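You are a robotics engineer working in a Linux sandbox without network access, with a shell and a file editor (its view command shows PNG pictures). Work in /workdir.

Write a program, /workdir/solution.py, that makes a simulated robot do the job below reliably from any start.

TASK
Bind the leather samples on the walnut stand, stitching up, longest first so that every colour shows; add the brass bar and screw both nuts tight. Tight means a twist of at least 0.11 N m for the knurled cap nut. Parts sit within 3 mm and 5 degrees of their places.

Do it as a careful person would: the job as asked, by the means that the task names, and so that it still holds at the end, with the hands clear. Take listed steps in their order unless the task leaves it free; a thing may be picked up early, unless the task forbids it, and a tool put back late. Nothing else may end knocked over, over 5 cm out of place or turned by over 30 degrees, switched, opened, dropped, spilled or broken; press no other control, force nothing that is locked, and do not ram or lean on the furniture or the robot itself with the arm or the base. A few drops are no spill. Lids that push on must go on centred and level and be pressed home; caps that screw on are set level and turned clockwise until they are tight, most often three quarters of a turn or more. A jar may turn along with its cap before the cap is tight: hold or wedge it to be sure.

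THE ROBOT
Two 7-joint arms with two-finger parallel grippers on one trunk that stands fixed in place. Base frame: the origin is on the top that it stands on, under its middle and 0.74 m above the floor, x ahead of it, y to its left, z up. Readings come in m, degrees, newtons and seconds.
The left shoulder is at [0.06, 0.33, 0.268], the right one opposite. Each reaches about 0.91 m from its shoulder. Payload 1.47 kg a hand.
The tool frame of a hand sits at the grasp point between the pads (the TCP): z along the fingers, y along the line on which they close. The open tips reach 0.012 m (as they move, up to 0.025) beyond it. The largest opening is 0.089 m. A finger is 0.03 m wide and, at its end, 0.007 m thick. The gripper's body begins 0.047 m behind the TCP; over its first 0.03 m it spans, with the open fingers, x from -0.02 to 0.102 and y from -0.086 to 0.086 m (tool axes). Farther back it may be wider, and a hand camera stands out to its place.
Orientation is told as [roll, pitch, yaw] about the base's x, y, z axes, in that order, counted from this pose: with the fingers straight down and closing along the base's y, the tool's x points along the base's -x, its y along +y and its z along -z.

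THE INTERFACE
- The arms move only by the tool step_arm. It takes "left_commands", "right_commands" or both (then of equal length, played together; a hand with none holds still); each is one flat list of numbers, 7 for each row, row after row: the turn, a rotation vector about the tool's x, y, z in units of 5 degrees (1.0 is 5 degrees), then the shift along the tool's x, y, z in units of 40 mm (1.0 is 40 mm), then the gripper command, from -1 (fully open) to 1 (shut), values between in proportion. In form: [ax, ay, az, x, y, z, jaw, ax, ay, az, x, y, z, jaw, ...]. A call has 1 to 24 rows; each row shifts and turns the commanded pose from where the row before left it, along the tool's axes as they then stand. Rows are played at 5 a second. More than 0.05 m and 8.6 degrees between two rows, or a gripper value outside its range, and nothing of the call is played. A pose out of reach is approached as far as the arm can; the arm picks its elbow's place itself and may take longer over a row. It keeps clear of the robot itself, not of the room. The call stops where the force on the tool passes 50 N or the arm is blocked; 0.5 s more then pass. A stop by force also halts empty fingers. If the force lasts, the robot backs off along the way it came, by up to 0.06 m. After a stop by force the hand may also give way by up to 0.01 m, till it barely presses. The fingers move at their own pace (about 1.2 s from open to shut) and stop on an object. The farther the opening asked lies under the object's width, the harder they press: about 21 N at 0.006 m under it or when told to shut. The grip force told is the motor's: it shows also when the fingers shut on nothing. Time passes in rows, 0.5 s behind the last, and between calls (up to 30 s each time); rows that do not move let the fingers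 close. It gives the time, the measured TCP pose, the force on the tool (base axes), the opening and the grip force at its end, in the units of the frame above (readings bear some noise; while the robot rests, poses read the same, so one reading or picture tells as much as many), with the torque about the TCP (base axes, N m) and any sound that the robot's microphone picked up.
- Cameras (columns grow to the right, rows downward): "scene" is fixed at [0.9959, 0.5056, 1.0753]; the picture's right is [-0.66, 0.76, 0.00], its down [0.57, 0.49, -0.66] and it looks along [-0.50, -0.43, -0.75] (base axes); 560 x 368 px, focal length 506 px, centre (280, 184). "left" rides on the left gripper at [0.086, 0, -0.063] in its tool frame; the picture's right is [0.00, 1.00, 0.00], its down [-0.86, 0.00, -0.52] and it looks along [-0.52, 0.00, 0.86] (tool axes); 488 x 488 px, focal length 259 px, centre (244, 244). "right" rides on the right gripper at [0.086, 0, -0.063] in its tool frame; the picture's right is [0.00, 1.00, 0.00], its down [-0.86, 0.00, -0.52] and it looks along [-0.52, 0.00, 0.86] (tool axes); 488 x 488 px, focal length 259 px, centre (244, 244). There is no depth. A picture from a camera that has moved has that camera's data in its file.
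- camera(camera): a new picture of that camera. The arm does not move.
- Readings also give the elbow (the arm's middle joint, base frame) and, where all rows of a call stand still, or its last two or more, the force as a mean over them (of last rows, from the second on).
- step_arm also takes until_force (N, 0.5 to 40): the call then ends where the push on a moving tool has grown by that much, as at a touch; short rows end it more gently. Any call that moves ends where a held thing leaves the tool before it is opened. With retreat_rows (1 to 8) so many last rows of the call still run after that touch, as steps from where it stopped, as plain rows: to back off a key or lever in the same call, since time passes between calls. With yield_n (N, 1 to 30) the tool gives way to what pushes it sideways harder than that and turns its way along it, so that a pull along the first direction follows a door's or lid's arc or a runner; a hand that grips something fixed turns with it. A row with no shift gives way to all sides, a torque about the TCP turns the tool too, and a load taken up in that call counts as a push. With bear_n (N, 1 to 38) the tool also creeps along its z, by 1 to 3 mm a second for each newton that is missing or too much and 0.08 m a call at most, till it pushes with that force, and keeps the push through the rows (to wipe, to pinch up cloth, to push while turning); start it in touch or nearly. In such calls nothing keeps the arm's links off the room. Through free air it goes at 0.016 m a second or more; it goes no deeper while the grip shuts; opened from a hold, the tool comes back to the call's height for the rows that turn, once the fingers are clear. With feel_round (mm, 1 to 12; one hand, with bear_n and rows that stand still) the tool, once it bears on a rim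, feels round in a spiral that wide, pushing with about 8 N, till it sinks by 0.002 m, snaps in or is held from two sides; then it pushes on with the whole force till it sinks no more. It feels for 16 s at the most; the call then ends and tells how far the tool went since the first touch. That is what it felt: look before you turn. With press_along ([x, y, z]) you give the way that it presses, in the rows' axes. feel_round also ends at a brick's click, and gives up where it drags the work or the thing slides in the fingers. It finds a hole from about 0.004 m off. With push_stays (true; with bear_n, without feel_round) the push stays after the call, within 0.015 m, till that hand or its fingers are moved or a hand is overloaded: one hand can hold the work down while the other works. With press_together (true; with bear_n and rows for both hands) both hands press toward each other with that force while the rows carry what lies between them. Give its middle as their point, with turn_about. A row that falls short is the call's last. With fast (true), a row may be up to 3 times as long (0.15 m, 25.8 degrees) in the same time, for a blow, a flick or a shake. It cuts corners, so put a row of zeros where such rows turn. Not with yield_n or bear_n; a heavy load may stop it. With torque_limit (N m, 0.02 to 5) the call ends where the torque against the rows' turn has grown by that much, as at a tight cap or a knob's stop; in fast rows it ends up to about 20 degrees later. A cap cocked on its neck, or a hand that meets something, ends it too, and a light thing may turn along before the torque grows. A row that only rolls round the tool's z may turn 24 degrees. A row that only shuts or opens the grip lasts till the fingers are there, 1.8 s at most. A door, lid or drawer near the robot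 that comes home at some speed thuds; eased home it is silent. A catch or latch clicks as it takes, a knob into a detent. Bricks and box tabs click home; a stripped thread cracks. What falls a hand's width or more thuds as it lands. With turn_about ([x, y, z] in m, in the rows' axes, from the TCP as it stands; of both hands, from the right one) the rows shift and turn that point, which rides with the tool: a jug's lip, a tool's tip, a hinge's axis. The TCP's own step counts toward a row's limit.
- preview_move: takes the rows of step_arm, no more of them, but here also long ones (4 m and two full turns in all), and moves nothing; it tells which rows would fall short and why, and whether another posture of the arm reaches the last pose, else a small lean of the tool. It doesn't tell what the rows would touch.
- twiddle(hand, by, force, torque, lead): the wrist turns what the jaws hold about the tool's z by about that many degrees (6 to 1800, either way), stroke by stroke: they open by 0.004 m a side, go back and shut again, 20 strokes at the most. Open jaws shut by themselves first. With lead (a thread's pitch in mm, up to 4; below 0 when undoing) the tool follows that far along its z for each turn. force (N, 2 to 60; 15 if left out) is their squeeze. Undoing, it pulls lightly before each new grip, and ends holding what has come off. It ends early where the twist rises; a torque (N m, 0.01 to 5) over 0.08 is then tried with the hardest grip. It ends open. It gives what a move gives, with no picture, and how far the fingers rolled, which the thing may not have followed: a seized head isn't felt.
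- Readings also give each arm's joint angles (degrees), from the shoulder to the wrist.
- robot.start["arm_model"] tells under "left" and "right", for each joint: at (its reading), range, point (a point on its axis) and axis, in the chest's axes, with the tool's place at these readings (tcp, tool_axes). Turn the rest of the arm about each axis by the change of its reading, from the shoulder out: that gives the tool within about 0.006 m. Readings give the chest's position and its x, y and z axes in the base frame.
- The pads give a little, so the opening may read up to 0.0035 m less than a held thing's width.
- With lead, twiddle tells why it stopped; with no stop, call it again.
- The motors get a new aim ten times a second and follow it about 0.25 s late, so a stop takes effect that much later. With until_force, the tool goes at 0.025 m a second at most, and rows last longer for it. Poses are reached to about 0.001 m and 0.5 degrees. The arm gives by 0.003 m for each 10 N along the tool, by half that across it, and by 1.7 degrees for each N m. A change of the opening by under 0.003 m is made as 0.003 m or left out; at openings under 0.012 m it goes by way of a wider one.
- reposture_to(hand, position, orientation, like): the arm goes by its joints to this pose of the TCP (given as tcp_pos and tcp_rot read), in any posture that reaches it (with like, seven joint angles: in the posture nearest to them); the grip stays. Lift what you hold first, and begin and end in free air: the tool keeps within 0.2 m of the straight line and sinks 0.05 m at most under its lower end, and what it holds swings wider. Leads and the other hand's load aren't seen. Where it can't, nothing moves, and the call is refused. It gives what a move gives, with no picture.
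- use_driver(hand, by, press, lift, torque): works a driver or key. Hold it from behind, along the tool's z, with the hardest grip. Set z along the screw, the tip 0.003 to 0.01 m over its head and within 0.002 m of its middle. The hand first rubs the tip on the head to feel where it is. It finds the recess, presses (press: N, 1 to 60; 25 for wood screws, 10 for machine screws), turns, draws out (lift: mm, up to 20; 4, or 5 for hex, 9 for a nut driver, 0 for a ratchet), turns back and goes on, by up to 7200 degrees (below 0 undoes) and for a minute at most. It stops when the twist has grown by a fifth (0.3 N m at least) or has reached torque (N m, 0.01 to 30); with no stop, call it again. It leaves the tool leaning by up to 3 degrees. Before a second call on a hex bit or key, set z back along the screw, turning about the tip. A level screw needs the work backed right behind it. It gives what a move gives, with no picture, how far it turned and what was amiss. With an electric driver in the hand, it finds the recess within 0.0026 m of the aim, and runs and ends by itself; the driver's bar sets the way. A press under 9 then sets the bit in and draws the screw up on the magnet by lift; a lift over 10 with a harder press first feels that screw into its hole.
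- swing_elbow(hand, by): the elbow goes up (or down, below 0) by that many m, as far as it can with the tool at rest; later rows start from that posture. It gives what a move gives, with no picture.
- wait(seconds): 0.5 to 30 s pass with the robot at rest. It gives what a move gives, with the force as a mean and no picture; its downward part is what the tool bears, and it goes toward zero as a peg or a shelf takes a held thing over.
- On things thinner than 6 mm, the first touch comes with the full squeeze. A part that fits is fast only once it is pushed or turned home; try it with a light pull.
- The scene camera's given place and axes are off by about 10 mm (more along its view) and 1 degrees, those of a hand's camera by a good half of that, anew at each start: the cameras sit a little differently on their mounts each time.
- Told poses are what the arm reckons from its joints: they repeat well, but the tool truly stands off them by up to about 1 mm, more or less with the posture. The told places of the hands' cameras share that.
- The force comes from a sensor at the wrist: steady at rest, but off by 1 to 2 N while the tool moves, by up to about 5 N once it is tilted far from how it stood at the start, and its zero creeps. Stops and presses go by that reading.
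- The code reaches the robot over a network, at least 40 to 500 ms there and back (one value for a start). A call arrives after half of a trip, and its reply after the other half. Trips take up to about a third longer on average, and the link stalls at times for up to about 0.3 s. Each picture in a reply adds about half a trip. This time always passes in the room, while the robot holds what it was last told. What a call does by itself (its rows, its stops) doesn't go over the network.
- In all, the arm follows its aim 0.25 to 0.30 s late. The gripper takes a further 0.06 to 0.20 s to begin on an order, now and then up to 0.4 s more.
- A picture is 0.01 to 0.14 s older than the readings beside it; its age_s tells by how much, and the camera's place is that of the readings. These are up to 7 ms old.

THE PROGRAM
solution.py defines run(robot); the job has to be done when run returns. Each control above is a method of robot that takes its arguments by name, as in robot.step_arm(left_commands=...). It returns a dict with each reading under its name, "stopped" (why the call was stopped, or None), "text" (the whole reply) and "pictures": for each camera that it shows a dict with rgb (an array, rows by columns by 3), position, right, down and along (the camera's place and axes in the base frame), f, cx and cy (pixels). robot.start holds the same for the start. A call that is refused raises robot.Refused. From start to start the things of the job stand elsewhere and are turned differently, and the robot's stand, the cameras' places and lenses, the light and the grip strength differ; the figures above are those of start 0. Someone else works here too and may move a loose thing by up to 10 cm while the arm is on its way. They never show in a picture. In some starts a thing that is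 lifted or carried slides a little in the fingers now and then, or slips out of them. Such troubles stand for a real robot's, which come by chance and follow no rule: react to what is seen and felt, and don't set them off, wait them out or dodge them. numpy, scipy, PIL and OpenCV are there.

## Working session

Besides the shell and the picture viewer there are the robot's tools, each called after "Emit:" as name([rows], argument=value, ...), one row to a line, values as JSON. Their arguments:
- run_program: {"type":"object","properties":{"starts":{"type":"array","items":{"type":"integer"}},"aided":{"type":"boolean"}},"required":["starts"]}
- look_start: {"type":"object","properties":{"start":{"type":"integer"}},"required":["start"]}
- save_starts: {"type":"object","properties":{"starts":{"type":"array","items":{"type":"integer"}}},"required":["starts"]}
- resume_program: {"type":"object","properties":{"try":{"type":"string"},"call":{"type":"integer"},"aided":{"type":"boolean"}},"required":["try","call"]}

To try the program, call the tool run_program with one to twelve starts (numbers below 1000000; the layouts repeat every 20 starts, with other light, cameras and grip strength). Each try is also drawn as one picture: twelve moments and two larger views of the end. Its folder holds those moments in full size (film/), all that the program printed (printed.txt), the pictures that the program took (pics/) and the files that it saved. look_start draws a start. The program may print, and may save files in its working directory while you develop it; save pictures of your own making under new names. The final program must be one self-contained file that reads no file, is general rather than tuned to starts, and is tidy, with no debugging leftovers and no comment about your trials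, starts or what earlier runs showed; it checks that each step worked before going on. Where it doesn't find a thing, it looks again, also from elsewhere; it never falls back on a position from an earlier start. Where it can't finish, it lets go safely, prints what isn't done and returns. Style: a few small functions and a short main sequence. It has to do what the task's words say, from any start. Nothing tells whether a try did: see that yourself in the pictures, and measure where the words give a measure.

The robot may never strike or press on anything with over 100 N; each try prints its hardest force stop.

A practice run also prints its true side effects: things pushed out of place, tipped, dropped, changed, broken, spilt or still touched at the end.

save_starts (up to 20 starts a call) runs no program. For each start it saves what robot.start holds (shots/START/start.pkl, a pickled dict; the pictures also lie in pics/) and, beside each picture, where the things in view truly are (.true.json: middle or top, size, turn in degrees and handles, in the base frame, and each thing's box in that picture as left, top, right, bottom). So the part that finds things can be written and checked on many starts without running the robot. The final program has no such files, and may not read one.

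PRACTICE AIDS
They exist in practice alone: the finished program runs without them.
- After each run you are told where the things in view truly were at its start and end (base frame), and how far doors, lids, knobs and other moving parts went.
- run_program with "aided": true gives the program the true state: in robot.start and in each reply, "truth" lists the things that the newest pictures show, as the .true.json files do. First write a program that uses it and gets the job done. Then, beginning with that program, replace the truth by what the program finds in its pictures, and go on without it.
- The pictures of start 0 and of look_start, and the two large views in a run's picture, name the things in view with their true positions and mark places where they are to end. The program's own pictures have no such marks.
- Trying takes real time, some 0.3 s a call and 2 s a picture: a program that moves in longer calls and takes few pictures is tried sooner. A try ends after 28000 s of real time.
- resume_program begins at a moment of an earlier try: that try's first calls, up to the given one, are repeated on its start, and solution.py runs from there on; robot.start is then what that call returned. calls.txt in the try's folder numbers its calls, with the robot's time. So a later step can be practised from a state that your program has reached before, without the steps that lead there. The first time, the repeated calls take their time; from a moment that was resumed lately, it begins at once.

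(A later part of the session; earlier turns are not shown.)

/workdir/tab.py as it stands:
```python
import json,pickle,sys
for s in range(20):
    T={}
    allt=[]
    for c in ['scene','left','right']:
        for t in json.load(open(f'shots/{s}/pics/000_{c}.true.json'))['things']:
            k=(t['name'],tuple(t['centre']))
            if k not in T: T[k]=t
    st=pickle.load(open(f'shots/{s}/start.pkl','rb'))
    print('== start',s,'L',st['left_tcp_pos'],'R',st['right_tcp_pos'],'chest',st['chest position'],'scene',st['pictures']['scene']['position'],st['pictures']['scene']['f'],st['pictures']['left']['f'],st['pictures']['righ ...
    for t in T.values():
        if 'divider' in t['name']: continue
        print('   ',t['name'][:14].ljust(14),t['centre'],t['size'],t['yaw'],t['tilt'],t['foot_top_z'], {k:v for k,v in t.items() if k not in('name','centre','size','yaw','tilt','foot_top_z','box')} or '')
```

```bash
cd /workdir; python3 tab.py | grep -v leather | grep -v "leath" | awk '/start 11/{f=1} f' | cut -c1-130; python3 - <<'E'
from PIL import Image
W=Image.new('RGB',(560*3,368*3))
for i,s in enumerate([0,1,2,4,5,7,8,9,13]):
    W.paste(Image.open(f'shots/{s}/pics/000_scene.png'),(560*(i%3),368*(i//3)))
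W.save('m.png')
E
```

```text
== start 11 L [0.3744, 0.1137, 0.3689] R [0.5497, -0.331, 0.2161] chest [-0.0001, -0.0001, 0.2681] scene [ 1.0115 -0.1353  0.6414]
    walnut sample  [0.231, 0.046, 0.044] [0.09, 0.19, 0.087] 87.0 0 [0.0, 0.087] 
    brass binding  [0.177, 0.347, 0.012] [0.054, 0.022, 0.008] -178.0 0 [0.008, 0.016] 
    knurled cap nu [0.019, 0.188, 0.007] [0.017, 0.017, 0.014] 101.0 0 [0.0, 0.014] 
    knurled cap nu [0.419, 0.324, 0.015] [0.017, 0.017, 0.014] 160.0 0 [0.008, 0.022] 
== start 12 L [0.3887, 0.0506, 0.2842] R [0.4341, -0.33, 0.2844] chest [-0.0002, -0.0001, 0.268] scene [0.2286 0.6308 0.8402] 441.
    walnut sample  [0.314, 0.044, 0.044] [0.09, 0.19, 0.087] 90.0 0 [0.0, 0.087] 
    brass binding  [0.25, 0.385, 0.008] [0.054, 0.022, 0.008] 92.0 9 [0.0, 0.016] 
    knurled cap nu [0.165, 0.028, 0.007] [0.017, 0.017, 0.014] -68.0 0 [0.0, 0.014] 
    knurled cap nu [0.442, 0.051, 0.007] [0.017, 0.017, 0.014] 50.0 0 [0.0, 0.014] 
    red dauber     [0.281, -0.33, 0.058] [0.022, 0.022, 0.104] 90.0 0 [0.006, 0.11] 
== start 13 L [0.356, 0.1627, 0.3619] R [0.5498, -0.3307, 0.2158] chest [0.0001, -0.0002, 0.268] scene [0.7212 0.3434 0.897 ] 453.
    walnut sample  [0.32, 0.062, 0.044] [0.09, 0.19, 0.087] 86.0 0 [0.0, 0.087] 
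    brass binding  [0.201, 0.327, 0.012] [0.054, 0.022, 0.008] 90.0 0 [0.008, 0.016] 
    knurled cap nu [0.334, 0.239, 0.015] [0.017, 0.017, 0.014] 20.0 0 [0.008, 0.022] 
    knurled cap nu [0.302, 0.374, 0.007] [0.017, 0.017, 0.014] -174.0 0 [0.0, 0.014] 
== start 14 L [0.446, 0.1225, 0.2781] R [0.4344, -0.3298, 0.2783] chest [0.0, 0.0, 0.2679] scene [ 0.7445 -0.1527  0.8624] 504.5 2
    walnut sample  [0.36, 0.049, 0.044] [0.09, 0.19, 0.087] -91.0 0 [0.0, 0.087] 
    knurled cap nu [0.47, 0.245, 0.007] [0.017, 0.017, 0.014] -143.0 0 [0.0, 0.014] 
    knurled cap nu [0.017, 0.256, 0.007] [0.017, 0.017, 0.014] 98.0 0 [0.0, 0.014] 
    red dauber     [0.281, -0.33, 0.058] [0.022, 0.022, 0.104] 90.0 0 [0.006, 0.11] 
== start 15 L [0.4293, 0.1729, 0.2934] R [0.4339, -0.3304, 0.2932] chest [0.0001, 0.0, 0.268] scene [0.8594 0.132  0.7653] 413.5 2
    walnut sample  [0.263, 0.053, 0.044] [0.09, 0.19, 0.087] 92.0 0 [0.0, 0.087] 
    brass binding  [0.458, 0.215, 0.011] [0.054, 0.022, 0.008] -115.0 20 [0.0, 0.022] 
    knurled cap nu [0.382, 0.317, 0.015] [0.017, 0.017, 0.014] -114.0 0 [0.008, 0.022] 
    knurled cap nu [0.446, 0.332, 0.015] [0.017, 0.017, 0.014] 10.0 0 [0.008, 0.022] 
    red dauber     [0.281, -0.33, 0.058] [0.022, 0.022, 0.104] 90.0 0 [0.006, 0.11] 
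== start 16 L [0.3857, 0.0649, 0.3357] R [0.4343, -0.3305, 0.3356] chest [-0.0001, 0.0, 0.2681] scene [ 0.1502 -0.5583  0.8286] 49
    walnut sample  [0.284, 0.05, 0.044] [0.09, 0.19, 0.087] 87.0 0 [0.0, 0.087] 
    brass binding  [0.103, 0.097, 0.004] [0.054, 0.022, 0.008] 170.0 0 [0.0, 0.008] 
    knurled cap nu [0.101, 0.035, 0.007] [0.017, 0.017, 0.014] -100.0 0 [0.0, 0.014] 
    knurled cap nu [0.423, 0.013, 0.007] [0.017, 0.017, 0.014] 174.0 0 [0.0, 0.014] 
    red dauber     [0.281, -0.33, 0.058] [0.022, 0.022, 0.104] 90.0 0 [0.006, 0.11] 
== start 17 L [0.438, 0.148, 0.2807] R [0.4337, -0.3303, 0.2809] chest [-0.0, -0.0001, 0.268] scene [ 0.8424 -0.2078  0.741 ] 454.
    walnut sample  [0.272, 0.057, 0.044] [0.09, 0.19, 0.087] -93.0 0 [0.0, 0.087] 
    brass binding  [0.371, 0.375, 0.009] [0.054, 0.022, 0.008] -151.0 12 [0.0, 0.017] 
    knurled cap nu [0.215, 0.317, 0.015] [0.017, 0.017, 0.014] -1.0 0 [0.008, 0.022] 
    knurled cap nu [0.408, 0.009, 0.007] [0.017, 0.017, 0.014] 6.0 0 [0.0, 0.014] 
    red dauber     [0.281, -0.33, 0.058] [0.022, 0.022, 0.104] 90.0 0 [0.006, 0.11] 
== start 18 L [0.4177, 0.1987, 0.29] R [0.4338, -0.3298, 0.29] chest [0.0001, -0.0001, 0.2679] scene [1.1509 0.3087 0.9055] 505.5 
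    walnut sample  [0.244, 0.05, 0.044] [0.09, 0.19, 0.087] 94.0 0 [0.0, 0.087] 
    brass binding  [0.263, 0.352, 0.012] [0.054, 0.022, 0.008] -160.0 0 [0.008, 0.016] 
    knurled cap nu [0.164, 0.316, 0.015] [0.017, 0.017, 0.014] -135.0 0 [0.008, 0.022] 
    knurled cap nu [0.1, 0.239, 0.007] [0.017, 0.017, 0.014] -146.0 0 [0.0, 0.014] 
    red dauber     [0.281, -0.33, 0.058] [0.022, 0.022, 0.104] 90.0 0 [0.006, 0.11] 
== start 19 L [0.4391, 0.1464, 0.2868] R [0.4337, -0.3297, 0.2868] chest [-0.0, 0.0002, 0.2681] scene [ 0.6367 -0.3138  0.8942] 44
    walnut sample  [0.305, 0.055, 0.044] [0.09, 0.19, 0.087] 86.0 0 [0.0, 0.087] 
    brass binding  [0.456, 0.331, 0.011] [0.054, 0.022, 0.008] -179.0 15 [0.0, 0.022] 
    knurled cap nu [0.054, 0.087, 0.007] [0.017, 0.017, 0.014] -67.0 0 [0.0, 0.014] 
    knurled cap nu [0.461, 0.253, 0.011] [0.017, 0.017, 0.014] -104.0 33 [-0.001, 0.022] 
```

View /workdir/m.png

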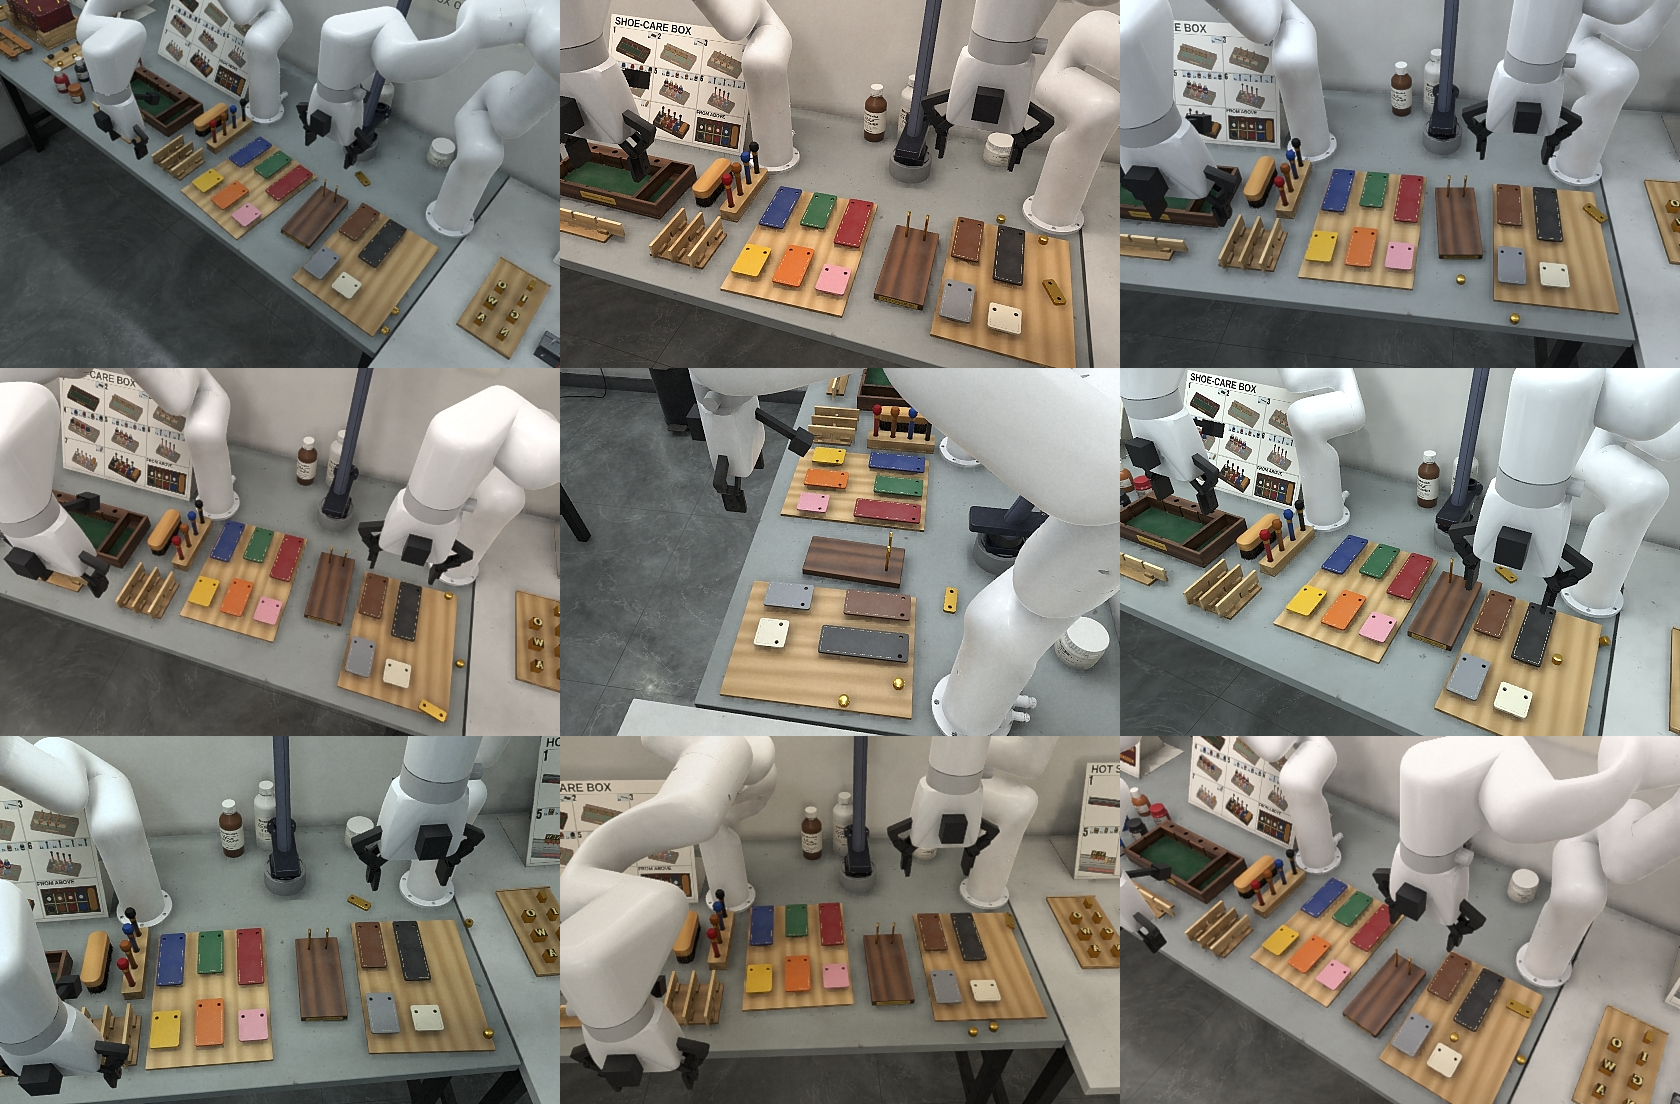

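```bash
cd /workdir; python3 tab.py | awk '/start 12/{f=1} f' | grep -E "start|black|red le|cream|pink|blue|board" | cut -c1-90; python3 - <<'E'
from PIL import Image
W=Image.new('RGB',(560*3,368*3))
for i,s in enumerate([3,10,11,12,14,15,16,17,19]):
    W.paste(Image.open(f'shots/{s}/pics/000_scene.png'),(560*(i%3),368*(i//3)))
W.save('m.png')
W=Image.new('RGB',(488*3,244*4))
for i,s in enumerate([0,1,2,3,6,7,9,12,14,15,17,19]):
    W.paste(Image.open(f'shots/{s}/pics/000_left.png').crop((0,0,488,244)),(488*(i%3),244*(i//3)))
W.save('m2.png')
E
```

```text
== start 12 L [0.3887, 0.0506, 0.2842] R [0.4341, -0.33, 0.2844] chest [-0.0002, -0.0001, 
    black leather  [0.228, 0.245, 0.019] [0.054, 0.152, 0.005] 90.0 0 [0.016, 0.021] 
    red leather sa [0.248, -0.075, 0.019] [0.054, 0.141, 0.005] 85.0 0 [0.016, 0.021] 
    blue leather s [0.23, -0.238, 0.019] [0.054, 0.13, 0.005] 85.0 0 [0.016, 0.021] 
    pink leather s [0.409, -0.088, 0.019] [0.054, 0.064, 0.005] 85.0 0 [0.016, 0.021] 
    cream leather  [0.389, 0.245, 0.019] [0.054, 0.053, 0.005] 90.0 0 [0.016, 0.021] 
== start 13 L [0.356, 0.1627, 0.3619] R [0.5498, -0.3307, 0.2158] chest [0.0001, -0.0002, 
    black leather  [0.228, 0.245, 0.019] [0.054, 0.152, 0.005] 90.0 0 [0.016, 0.021] 
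    red leather sa [0.186, -0.054, 0.019] [0.054, 0.141, 0.005] 88.0 0 [0.016, 0.021] 
    blue leather s [0.175, -0.218, 0.019] [0.054, 0.13, 0.005] 88.0 0 [0.016, 0.021] 
    pink leather s [0.347, -0.06, 0.019] [0.054, 0.064, 0.005] 88.0 0 [0.016, 0.021] 
    cream leather  [0.388, 0.245, 0.019] [0.054, 0.053, 0.005] 90.0 0 [0.016, 0.021] 
== start 14 L [0.446, 0.1225, 0.2781] R [0.4344, -0.3298, 0.2783] chest [0.0, 0.0, 0.2679]
    black leather  [0.228, 0.245, 0.019] [0.054, 0.152, 0.005] 90.0 0 [0.016, 0.021] 
    red leather sa [0.248, -0.074, 0.019] [0.054, 0.141, 0.005] 88.0 0 [0.016, 0.021] 
    blue leather s [0.236, -0.238, 0.019] [0.054, 0.13, 0.005] 88.0 0 [0.016, 0.021] 
    pink leather s [0.409, -0.08, 0.019] [0.054, 0.064, 0.005] 88.0 0 [0.016, 0.021] 
    cream leather  [0.388, 0.245, 0.019] [0.054, 0.053, 0.005] 90.0 0 [0.016, 0.021] 
== start 15 L [0.4293, 0.1729, 0.2934] R [0.4339, -0.3304, 0.2932] chest [0.0001, 0.0, 0.2
    black leather  [0.23, 0.24, 0.019] [0.054, 0.152, 0.005] 93.0 0 [0.016, 0.021] 
    red leather sa [0.15, -0.062, 0.019] [0.054, 0.141, 0.005] 93.0 0 [0.016, 0.021] 
    blue leather s [0.153, -0.226, 0.019] [0.054, 0.13, 0.005] 93.0 0 [0.016, 0.021] 
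    pink leather s [0.312, -0.054, 0.019] [0.054, 0.064, 0.005] 93.0 0 [0.016, 0.021] 
    cream leather  [0.39, 0.248, 0.019] [0.054, 0.053, 0.005] 93.0 0 [0.016, 0.021] 
== start 16 L [0.3857, 0.0649, 0.3357] R [0.4343, -0.3305, 0.3356] chest [-0.0001, 0.0, 0.
    black leather  [0.252, 0.24, 0.019] [0.054, 0.152, 0.005] 91.0 0 [0.016, 0.021] 
    red leather sa [0.25, -0.078, 0.019] [0.054, 0.141, 0.005] 90.0 0 [0.016, 0.021] 
    blue leather s [0.245, -0.242, 0.019] [0.054, 0.13, 0.005] 90.0 0 [0.016, 0.021] 
    pink leather s [0.411, -0.077, 0.019] [0.054, 0.064, 0.005] 90.0 0 [0.016, 0.021] 
    cream leather  [0.412, 0.244, 0.019] [0.054, 0.053, 0.005] 91.0 0 [0.016, 0.021] 
== start 17 L [0.438, 0.148, 0.2807] R [0.4337, -0.3303, 0.2809] chest [-0.0, -0.0001, 0.2
    black leather  [0.231, 0.244, 0.019] [0.054, 0.152, 0.005] 89.0 0 [0.016, 0.021] 
    red leather sa [0.233, -0.066, 0.019] [0.054, 0.141, 0.005] 87.0 0 [0.016, 0.021] 
    blue leather s [0.22, -0.229, 0.019] [0.054, 0.13, 0.005] 87.0 0 [0.016, 0.021] 
    pink leather s [0.394, -0.073, 0.019] [0.054, 0.064, 0.005] 87.0 0 [0.016, 0.021] 
    cream leather  [0.391, 0.242, 0.019] [0.054, 0.053, 0.005] 89.0 0 [0.016, 0.021] 
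== start 18 L [0.4177, 0.1987, 0.29] R [0.4338, -0.3298, 0.29] chest [0.0001, -0.0001, 0.2
    black leather  [0.231, 0.25, 0.019] [0.054, 0.152, 0.005] 89.0 0 [0.016, 0.021] 
    red leather sa [0.245, -0.063, 0.019] [0.054, 0.141, 0.005] 90.0 0 [0.016, 0.021] 
    blue leather s [0.24, -0.227, 0.019] [0.054, 0.13, 0.005] 90.0 0 [0.016, 0.021] 
    pink leather s [0.407, -0.063, 0.019] [0.054, 0.064, 0.005] 90.0 0 [0.016, 0.021] 
    cream leather  [0.391, 0.246, 0.019] [0.054, 0.053, 0.005] 89.0 0 [0.016, 0.021] 
== start 19 L [0.4391, 0.1464, 0.2868] R [0.4337, -0.3297, 0.2868] chest [-0.0, 0.0002, 0.
    black leather  [0.228, 0.245, 0.019] [0.054, 0.152, 0.005] 90.0 0 [0.016, 0.021] 
    red leather sa [0.219, -0.072, 0.019] [0.054, 0.141, 0.005] 95.0 0 [0.016, 0.021] 
    blue leather s [0.229, -0.236, 0.019] [0.054, 0.13, 0.005] 95.0 0 [0.016, 0.021] 
    pink leather s [0.38, -0.058, 0.019] [0.054, 0.064, 0.005] 95.0 0 [0.016, 0.021] 
    cream leather  [0.388, 0.245, 0.019] [0.054, 0.053, 0.005] 90.0 0 [0.016, 0.021] 
```

View /workdir/m.png

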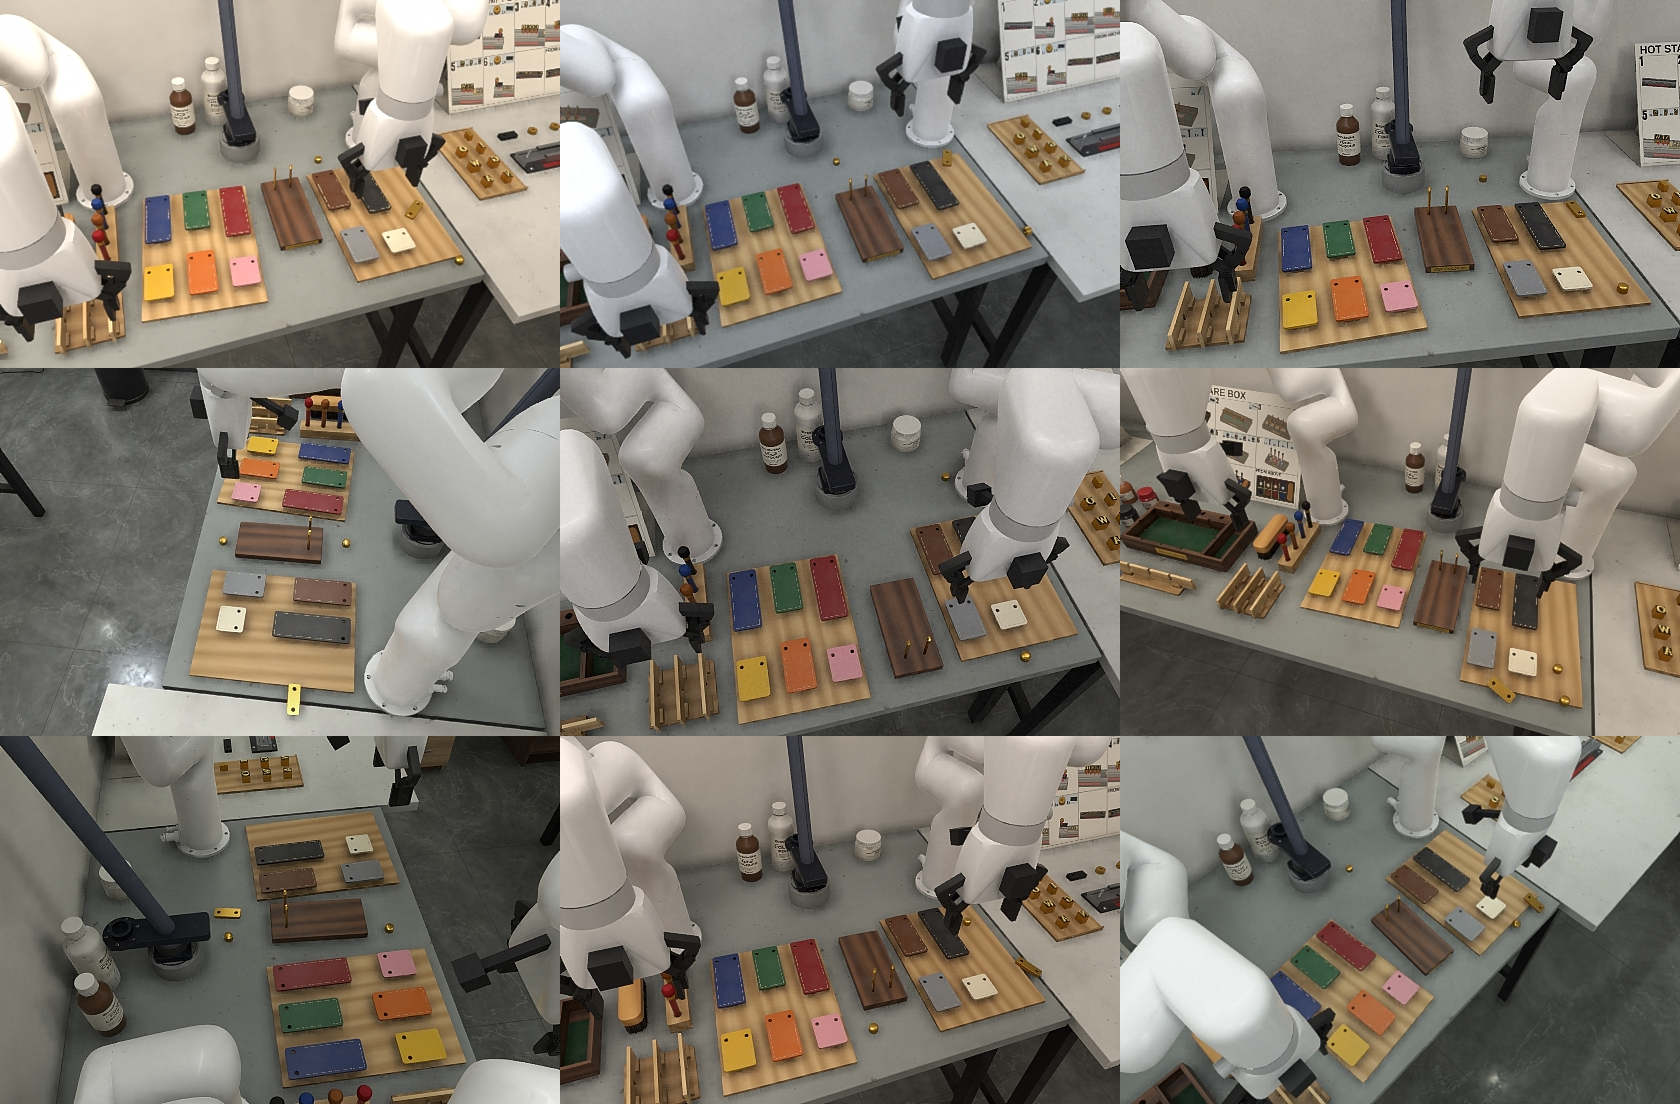

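View /workdir/m2.png

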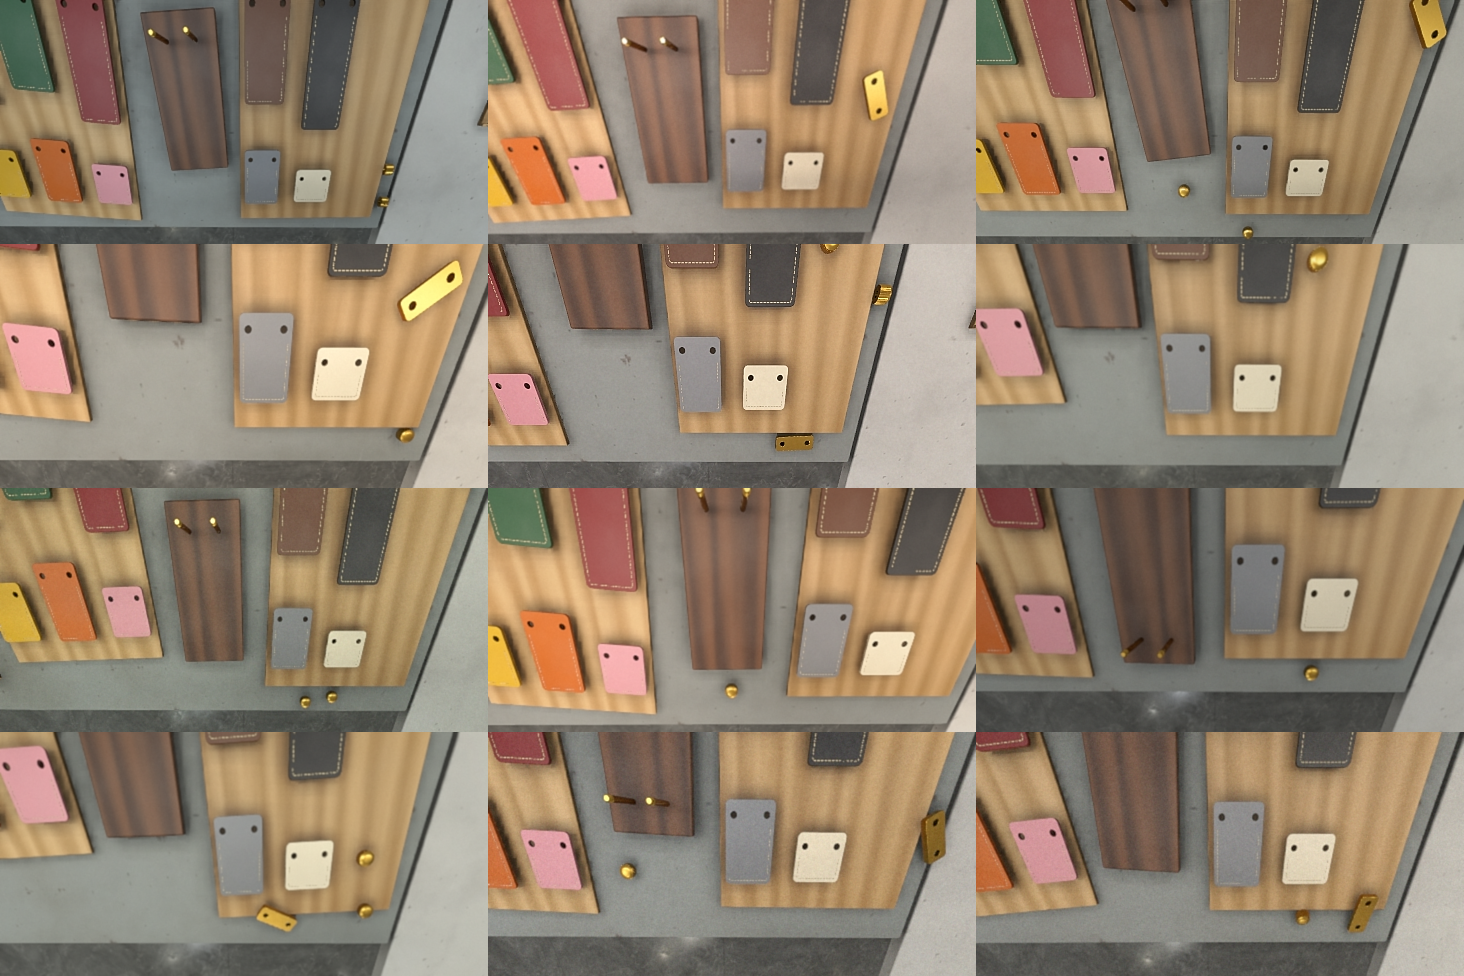

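```bash
mkdir -p /workdir/dev && cd /workdir && cat > dev/base0.py <<'E'
import numpy as np, pickle, cv2
from scipy.spatial.transform import Rotation as Rot
R0=np.diag([-1.,1,-1])
def rot(roll=0,pitch=0,yaw=0):
    return Rot.from_euler('xyz',[roll,pitch,yaw],degrees=True).as_matrix()@R0
LOG=[]
class Arm:
    def __init__(s,robot,side):
        s.r=robot; s.side=side; s.jaw=-1; s.take(robot.start)
    def take(s,rep):
        s.rep=rep; s.p=np.array(rep[s.side+'_tcp_pos']); s.R=rot(*rep[s.side+'_tcp_rot']); s.w=rep[s.side+'_gripper_width']
        s.f=np.array(rep[s.side+'_contact_force']); s.q=rep[s.side+'_joint angles']
    def rows(s,p,R,step=0.04,ang=7.5,jaw=None):
        rv=Rot.from_matrix(s.R.T@R).as_rotvec(); d=np.array(p)-s.p
        n=max(1,int(np.ceil(max(np.linalg.norm(d)/step,np.degrees(np.linalg.norm(rv))/ang))))
        out=[]
        for i in range(n):
            Ri=s.R@Rot.from_rotvec(rv*i/n).as_matrix()
            out.append([*(np.degrees(rv)/n/5),*(Ri.T@d/n/0.04),s.jaw if jaw is None else jaw])
        return out
    def play(s,rows,**kw):
        for i in range(0,len(rows),24):
            rep=s.r.step_arm(**{s.side+'_commands':[float(v) for r in rows[i:i+24] for v in r]},**kw)
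            s.take(rep)
            if rep['stopped']: print('STOP',rep['stopped']); break
        return rep
    def move(s,p,R=None,step=0.04,jaw=None,**kw):
        R=s.R if R is None else R
        if jaw is not None: s.jaw=jaw
        rep=s.play(s.rows(p,R,step),**kw)
        print(s.side,'t',rep['time'],'err mm',np.round((s.p-p)*1e3,1),'deg',np.round(np.degrees(Rot.from_matrix(R.T@s.R).as_rotvec()),2),'w',s.w,'F',s.f,'q',s.q,list(rep['pictures']))
        return rep
    def grip(s,jaw):
        s.jaw=jaw; return s.play([[0]*6+[jaw]])
    def look(s,tag=''):
        rep=s.r.camera(camera=s.side)
        LOG.append((tag,rep)); return rep
def save(): pickle.dump(LOG,open('log.pkl','wb'))
E
cat dev/base0.py > solution.py; cat >> solution.py <<'E'
def run(robot):
    print([m for m in dir(robot) if not m.startswith('_')])
    T={}
    for t in robot.start['truth']: T.setdefault(t['name'],[]).append(t)
    print(robot.start['truth'][:2])
    L=Arm(robot,'left'); R=Arm(robot,'right')
    st=np.array(T['walnut sample stand'][0]['centre'])
    rep=L.move([st[0]-0.02,st[1],0.12],rot()); print(rep['text']); rep=L.look('stand'); print(rep['text']); print(rep.keys())
    L.move([st[0]-0.05,st[1],0.11],rot()); L.look('stand')
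    L.move([st[0]-0.07,st[1]+0.03,0.11],rot(0,0,60)); L.look('stand')
    L.move([st[0]-0.07,st[1]+0.03,0.11],rot(0,0,60)); L.look('stand')
    L.move([0.39,0.245,0.11],rot()); L.look('cream')
    L.move([0.40,0.245,0.05],rot()); L.look('cream')
    for j in (-0.5,0,0.5,0.8,1,-1):
        rep=L.grip(j); print(j,L.w,rep['time']); L.look('jaw')
    for n in T['knurled cap nut']:
        c=np.array(n['centre'])
        if np.hypot(c[0]-0.06,c[1]-0.33)>0.25:
            L.move([L.p[0],L.p[1],0.1]); L.move([c[0]+0.01,c[1],0.1],rot()); L.move([c[0]+0.01,c[1],0.045],rot()); L.look('nut')
    L.move([L.p[0],L.p[1],0.15])
    robot.camera(camera='scene')
    save()
E
```

```text
(no output)
```

Emit:
run_program(starts=[0,2], aided=true)

```text
start 0: the program ran to its end; ended at 32 s after 34 calls; force stops 0; side effects: none; picture: runs/003_start0/film.png
truly, at the start (base frame, m): walnut sample stand middle [0.293, 0.058, 0.044], turned 94.0 degrees; black leather sample middle [0.254, 0.242, 0.019], turned 91.0 degrees; red leather sample middle [0.253, -0.066, 0.019], turned 86.0 degrees; blue leather sample middle [0.235, -0.229, 0.019], turned 86.0 degrees; brown leather sample middle [0.238, 0.16, 0.019], turned 91.0 degrees; green leather sample middle [0.23, -0.146, 0.019], turned 86.0 degrees; orange leather sample middle [0.394, -0.159, 0.019], turned 86.0 degrees; grey leather sample middle [0.401, 0.162, 0.019], turned 91.0 degrees; yellow leather sample middle [0.397, -0.241, 0.019], turned 86.0 degrees; pink leather sample middle [0.414, -0.078, 0.019], turned 86.0 degrees; cream leather sample middle [0.414, 0.244, 0.019], turned 91.0 degrees; brass binding bar middle [0.095, 0.075, 0.004], turned 69.0 degrees; knurled cap nut middle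 [0.445, 0.375, 0.009], turned 2.0 degrees; knurled cap nut middle [0.389, 0.367, 0.009], turned 173.0 degrees; short divider middle [0.391, -0.328, 0.025], turned -180.0 degrees; short divider middle [0.391, -0.37, 0.025], turned -180.0 degrees
truly, at the end (base frame, m): walnut sample stand middle [0.293, 0.058, 0.044], turned 94.0 degrees; black leather sample middle [0.254, 0.242, 0.019], turned 91.0 degrees; red leather sample middle [0.253, -0.066, 0.019], turned 86.0 degrees; blue leather sample middle [0.235, -0.229, 0.019], turned 86.0 degrees; brown leather sample middle [0.238, 0.16, 0.019], turned 91.0 degrees; green leather sample middle [0.23, -0.146, 0.019], turned 86.0 degrees; orange leather sample middle [0.394, -0.159, 0.019], turned 86.0 degrees; grey leather sample middle [0.401, 0.162, 0.019], turned 91.0 degrees; yellow leather sample middle [0.397, -0.241, 0.019], turned 86.0 degrees; pink leather sample middle [0.414, -0.078, 0.019], turned 86.0 degrees; cream leather sample middle [0.414, 0.244, 0.019], turned 91.0 degrees; brass binding bar middle [0.095, 0.075, 0.004], turned 69.0 degrees; knurled cap nut middle [0.445, 0.375, 0.009], turned 2.0 degrees; knurled cap nut middle [0.389, 0.367, 0.009], turned 173.0 degrees; sample board middle [0.322, 0.243, 0.008], turned 91.0 degrees; letter a type middle [0.287, 0.523, 0.02], turned 90.0 degrees
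eft_tcp_rot: [0.1, 0.2, 0.0]
left_contact_force: [0.1, 0.1, 0.1]
left_ft_torque: [-0.03, 0.01, 0.0]
left_gripper_width: 0.0888
left_finger_force: 0.0
left_joint angles: [60.8, -14.1, -9.0, 150.9, -3.1, 43.2, -125.8]
left_elbow: [0.057, 0.353, 0.565]
right_tcp_pos: [0.5499, -0.3302, 0.2166]
right_tcp_rot: [0.0, -0.1, -0.1]
right_contact_force: [0.0, -0.1, 0.0]
right_ft_torque: [0.01, 0.01, 0.01]
right_gripper_width: 0.0888
right_finger_force: 0.1
right_joint angles: [104.8, -40.2, -87.9, 110.9, -41.8, 75.4, -149.7]
right_elbow: [0.159, -0.4981, 0.493]
left joints allow a turn about the tool's z of: [50.0, -350.0]
chest position: [0.0, -0.0001, 0.2681]
chest axes: [[1.0, 0.0, 0.0], [0.0, 1.0, 0.0], [0.0, 0.0, 1.0]]
taken
dict_keys(['stopped', 'text', 'taken', 'truth', 'pictures'])
left t 3.3 err mm [-0.1  0.   0.1] deg [ 0.  -0.5  0.1] w 0.0888 F [ 0.  -0.1 -0.2] q [62.1, -16.6, -6.0, 155.4, -3.3, 40.8, -121.3] []
left t 6.1 err mm [ 0.   0.4 -0.7] deg [ 0.   0.1 -0.1] w 0.0888 F [ 0.1  0.1 -0.2] q [52.1, -24.4, 4.2, 161.9, 2.6, 42.5, -65.9] []
left t 7.4 err mm [0.3 0.3 0.4] deg [0. 0. 0.] w 0.0888 F [ 0.  -0.3  0.1] q [52.2, -24.5, 4.1, 161.8, 2.6, 42.7, -66.0] []
left t 10.2 err mm [-0.5  0.6 -0.7] deg [-0.   0.2  0.1] w 0.0888 F [0.1 0.2 0.1] q [45.9, -15.8, -32.5, 152.5, -12.6, 41.8, -156.1] []
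left t 11.7 err mm [ 0.3 -0.5  0.2] deg [0.  0.3 0. ] w 0.0888 F [-0.5  0.1 -0.1] q [49.4, -1.7, -35.6, 153.0, -2.0, 28.7, -164.5] []
-0.5 0.0668 13.3
0 0.0448 15.4
0.5 0.022 17.1
0.8 0.0096 18.5
1 0.0 20.0
-1 0.0888 22.4
left t 23.9 err mm [-0.1  0.4 -0.2] deg [ 0.  -0.1  0. ] w 0.0888 F [-0.2 -0.4 -0.4] q [50.3, -12.4, -37.2, 151.2, -11.8, 39.5, -157.1] []
left t 25.5 err mm [0.  0.  0.3] deg [0.2 0.2 0.1] w 0.0888 F [-0.3 -0.1  0. ] q [74.7, -9.6, -81.5, 141.7, -14.4, 40.9, -175.8] []
left t 26.6 err mm [0.  0.1 0. ] deg [-0.2 -0.2 -0. ] w 0.0888 F [0. 0. 0.] q [104.7, -18.1, -114.0, 142.7, -31.2, 33.5, -163.7] []
left t 28.1 err mm [-0.4  0.3  0.6] deg [-0.1 -0.2  0.1] w 0.0888 F [-0.2  0.  -0.3] q [79.1, -21.7, -85.7, 141.1, -32.0, 44.8, -162.6] []
left t 29.2 err mm [-0.1 -0.3 -0.2] deg [-0.  -0.2 -0.5] w 0.0888 F [ 0.5  0.6 -0.5] q [59.6, -29.2, -67.9, 151.2, -37.9, 47.2, -157.2] []
left t 30.4 err mm [ 0.2 -0.1 -0.1] deg [ 0.2  0.4 -0.1] w 0.0888 F [-0.5 -0.2  0.3] q [77.0, -20.4, -88.9, 152.8, -38.2, 34.2, -158.5] []
left t 32.0 err mm [-0.5 -0.2 -0.4] deg [-0.1 -0.3  0.1] w 0.0888 F [ 0.3  0.1 -0.1] q [55.2, -36.0, -58.9, 147.5, -36.0, 58.8, -157.4] []

start 2: the program ran to its end; ended at 28 s after 34 calls; force stops 0; side effects: none; picture: runs/003_start2/film.png
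truly, at the start (base frame, m): walnut sample stand middle [0.27, 0.052, 0.044], turned 97.0 degrees; black leather sample middle [0.23, 0.246, 0.019], turned 90.0 degrees; red leather sample middle [0.22, -0.06, 0.019], turned 90.0 degrees; blue leather sample middle [0.215, -0.224, 0.019], turned 90.0 degrees; brown leather sample middle [0.214, 0.164, 0.019], turned 90.0 degrees; green leather sample middle [0.204, -0.142, 0.019], turned 90.0 degrees; orange leather sample middle [0.368, -0.142, 0.019], turned 90.0 degrees; grey leather sample middle [0.377, 0.164, 0.019], turned 90.0 degrees; yellow leather sample middle [0.377, -0.224, 0.019], turned 90.0 degrees; pink leather sample middle [0.382, -0.06, 0.019], turned 90.0 degrees; cream leather sample middle [0.391, 0.246, 0.019], turned 90.0 degrees; brass binding bar middle [0.212, 0.352, 0.012], turned -141.0 degrees; knurled cap nut middle [0.488, 0.169, 0.007], turned 18.0 degrees; knurled cap nut middle [0.415, 0.066, 0.007], turned 80.0 degrees; short divider middle [0.391, -0.328, 0.025], turned -180.0 degrees; short divider middle [0.391, -0.37, 0.025], turned -180.0 degrees
truly, at the end (base frame, m): walnut sample stand middle [0.27, 0.052, 0.044], turned 97.0 degrees; black leather sample middle [0.23, 0.246, 0.019], turned 90.0 degrees; red leather sample middle [0.22, -0.06, 0.019], turned 90.0 degrees; blue leather sample middle [0.215, -0.224, 0.019], turned 90.0 degrees; brown leather sample middle [0.214, 0.164, 0.019], turned 90.0 degrees; green leather sample middle [0.204, -0.142, 0.019], turned 90.0 degrees; orange leather sample middle [0.368, -0.142, 0.019], turned 90.0 degrees; grey leather sample middle [0.377, 0.164, 0.019], turned 90.0 degrees; yellow leather sample middle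 [0.377, -0.224, 0.019], turned 90.0 degrees; pink leather sample middle [0.382, -0.06, 0.019], turned 90.0 degrees; cream leather sample middle [0.391, 0.246, 0.019], turned 90.0 degrees; brass binding bar middle [0.212, 0.352, 0.012], turned -141.0 degrees; knurled cap nut middle [0.488, 0.169, 0.007], turned 18.0 degrees; knurled cap nut middle [0.415, 0.066, 0.007], turned 80.0 degrees; sample board middle [0.298, 0.246, 0.008], turned 90.0 degrees; sample board middle [0.294, -0.142, 0.008], turned 90.0 degrees
, 0.1195]
left_tcp_rot: [-0.1, -0.1, 0.0]
left_contact_force: [0.1, 0.1, 0.1]
left_ft_torque: [0.0, 0.0, 0.01]
left_gripper_width: 0.0888
left_finger_force: 0.0
left_joint angles: [61.6, -16.0, -5.9, 153.0, -2.4, 42.8, -122.3]
left_elbow: [0.0499, 0.3598, 0.5641]
right_tcp_pos: [0.5501, -0.3301, 0.3166]
right_tcp_rot: [0.0, -0.1, -0.1]
right_contact_force: [0.0, 0.0, 0.0]
right_ft_torque: [0.0, 0.0, 0.0]
right_gripper_width: 0.0888
right_finger_force: 0.0
right_joint angles: [104.7, -34.9, -82.1, 98.1, -34.6, 87.7, -154.1]
right_elbow: [0.1511, -0.4729, 0.5119]
left joints allow a turn about the tool's z of: [60.0, -340.0]
chest position: [-0.0001, 0.0, 0.2681]
chest axes: [[1.0, 0.0, 0.0], [0.0, 1.0, 0.0], [0.0, 0.0, 1.0]]
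taken
dict_keys(['stopped', 'text', 'taken', 'truth', 'pictures'])
left t 3.1 err mm [0.6 0.4 0.4] deg [-0.1 -0.1 -0. ] w 0.0888 F [-0.1  0.2 -0.1] q [63.1, -17.9, -3.3, 156.5, -1.7, 41.4, -118.7] []
left t 5.7 err mm [ 0.6 -0.9  0.3] deg [-0.2  0.1  0. ] w 0.0888 F [ 0.1  0.1 -0.1] q [53.6, -26.0, 7.5, 162.7, 5.1, 43.3, -63.3] []
left t 6.6 err mm [-0.9 -0.1  0.1] deg [-0.2  0.1  0.1] w 0.0888 F [-0.1 -0.1  0.2] q [53.7, -26.3, 7.5, 163.0, 5.1, 43.4, -63.3] []
left t 9.1 err mm [-0.1  1.6  0.4] deg [ 0.2 -0.3 -0.3] w 0.0888 F [-0.2  0.   0.4] q [45.4, -16.3, -32.2, 152.8, -13.0, 41.5, -155.7] []
left t 10.4 err mm [ 0.2 -0.8  0.2] deg [-0.3  0.2  0.2] w 0.0888 F [ 0.2 -0.3  0.3] q [49.3, -1.7, -35.4, 153.1, -2.6, 28.6, -164.1] []
-0.5 0.0668 11.7
0 0.0447 13.0
0.5 0.0221 14.5
0.8 0.008 15.8
1 0.0 16.9
-1 0.0888 19.1
left t 20.2 err mm [-0.8  0.1  0.6] deg [ 0.  -0.1 -0. ] w 0.0888 F [0.2 0.1 0. ] q [46.9, -12.2, -33.5, 151.2, -10.9, 39.7, -157.7] []
left t 21.6 err mm [ 0.2  0.3 -0.5] deg [0.1 0.2 0.2] w 0.0888 F [ 0.1 -0.1  0.1] q [50.0, 11.8, -30.4, 127.3, 9.0, 43.1, -166.7] []
left t 22.6 err mm [0.6 0.3 0.4] deg [-0.  -0.1 -0.2] w 0.0888 F [0.  0.2 0.3] q [49.8, 19.5, -29.4, 128.7, 16.5, 35.2, -171.5] []
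left t 23.7 err mm [-1.1  0.   0.3] deg [ 0.1 -0.1  0. ] w 0.0888 F [-0.1  0.1 -0.2] q [51.7, 11.5, -32.0, 127.8, 8.9, 42.5, -166.1] []
left t 25.1 err mm [ 0.7 -0.3 -0.5] deg [-0.  -0.2 -0.3] w 0.0888 F [0.4 0.3 0.3] q [60.6, 8.2, -24.9, 131.1, 5.0, 41.4, -147.5] []
left t 26.1 err mm [ 0.3 -0.2 -0.1] deg [0.2 0.3 0.2] w 0.0888 F [ 0.3 -0.1  0.2] q [61.9, 16.3, -25.6, 132.3, 13.2, 33.7, -154.1] []
left t 27.4 err mm [-0.6  0.4  0.1] deg [ 0.1 -0.1  0.1] w 0.0888 F [-0.3  0.   0.3] q [62.9, 2.2, -27.3, 128.3, 1.8, 49.8, -145.8] []
```

```bash
cd /workdir; ls runs/003_start0 runs/003_start0/pics | head -70 | tr '\n' ' '; head -c 1200 runs/003_start0/printed.txt; head -8 runs/003_start0/calls.txt; python3 - <<'E'
import pickle,cv2,numpy as np
L=pickle.load(open('runs/003_start0/log.pkl','rb'))
print(L[0][1]['taken'], L[0][1]['pictures']['left'].keys())
ims=[r['pictures']['left']['rgb'] for t,r in L]
print([t for t,r in L])
sel=[1,2,5,10,12,13]
W=np.vstack([np.hstack([ims[i] for i in sel[:3]]),np.hstack([ims[i] for i in sel[3:]])])
cv2.imwrite('m.png',W[...,::-1])
E
```

```text
runs/003_start0: calls.txt film film.png log.pkl pics printed.txt solution.py  runs/003_start0/pics: 000_left.json 000_left.png 000_right.json 000_right.png 000_scene.json 000_scene.png 002_left.json 002_left.png 004_left.json 004_left.png 007_left.json 007_left.png 009_left.json 009_left.png 011_left.json 011_left.png 014_left.json 014_left.png 016_left.json 016_left.png 018_left.json 018_left.png 021_left.json 021_left.png 023_left.json 023_left.png 025_left.json 025_left.png 028_left.json 028_left.png 032_left.json 032_left.png 037_left.json 037_left.png 039_scene.json 039_scene.png ['Refused', 'start']
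[{'name': 'walnut sample stand', 'centre': [0.293, 0.058, 0.044], 'size': [0.09, 0.19, 0.087], 'yaw': 94.0, 'tilt': 0, 'foot_top_z': [0.0, 0.087]}, {'name': 'black leather sample', 'centre': [0.254, 0.242, 0.019], 'size': [0.054, 0.152, 0.005], 'yaw': 91.0, 'tilt': 0, 'foot_top_z': [0.016, 0.021]}]
left t 2.1 err mm [ 0.  -0.4  0.4] deg [-0.1  0.2  0. ] w 0.0888 F [0.1 0.1 0.1] q [60.8, -14.1, -9.0, 150.9, -3.1, 43.2, -125.8] []
time: 2.1
left_tcp_pos: [0.273, 0.0576, 0.1204]
left_tcp_rot: [0.1, 0.2, 0.0]
left_contact_force: [0.1, 0.1, 0.1]
left_ft_torque: [-0.03, 0.01, 0.0]
left_gripper_width: 0.0888
left_finger_force: 0.0
left_joint angles: [60.8, -14.1, -9.0, 150.9, -3.1, 43.2, -125.8]
left_elbow: [0.057, 0.353, 0.565]
right_tcp_pos: [0.5499, -0.3302, 0.2166]
right_tcp_rot: [0.0, -0.1, -0.1]
right_contact_force: [0.0, -0.1, 0.0]
right_ft_torque: [0.01, 0.01, 0.01]
right_gripper_width: 0.0888
right_finger_force: 0.1
right_joint angles: [104.8, -40.2, -87.9, 110.9, -41.8, 75.4, -149.7]
right_elbow: [0.159, -0.4981, 0.493]
left joints allow a turn about the tool's z of: [50.0, -350.0]
chest position: [0.0, -0.0001, 0.2681]
chest axes: [[1.0, 0.0, 0.0], [0.0, 1.1 2.1 s step_arm
2 2.3 s camera
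3 3.3 s step_arm
4 3.5 s camera
5 6.1 s step_arm
6 6.3 s camera
7 7.4 s step_arm
8 7.6 s camera
 dict_keys(['position', 'right', 'down', 'along', 'f', 'cx', 'cy', 'age_s', 'rgb'])
['stand', 'stand', 'stand', 'stand', 'cream', 'cream', 'jaw', 'jaw', 'jaw', 'jaw', 'jaw', 'jaw', 'nut', 'nut']
```

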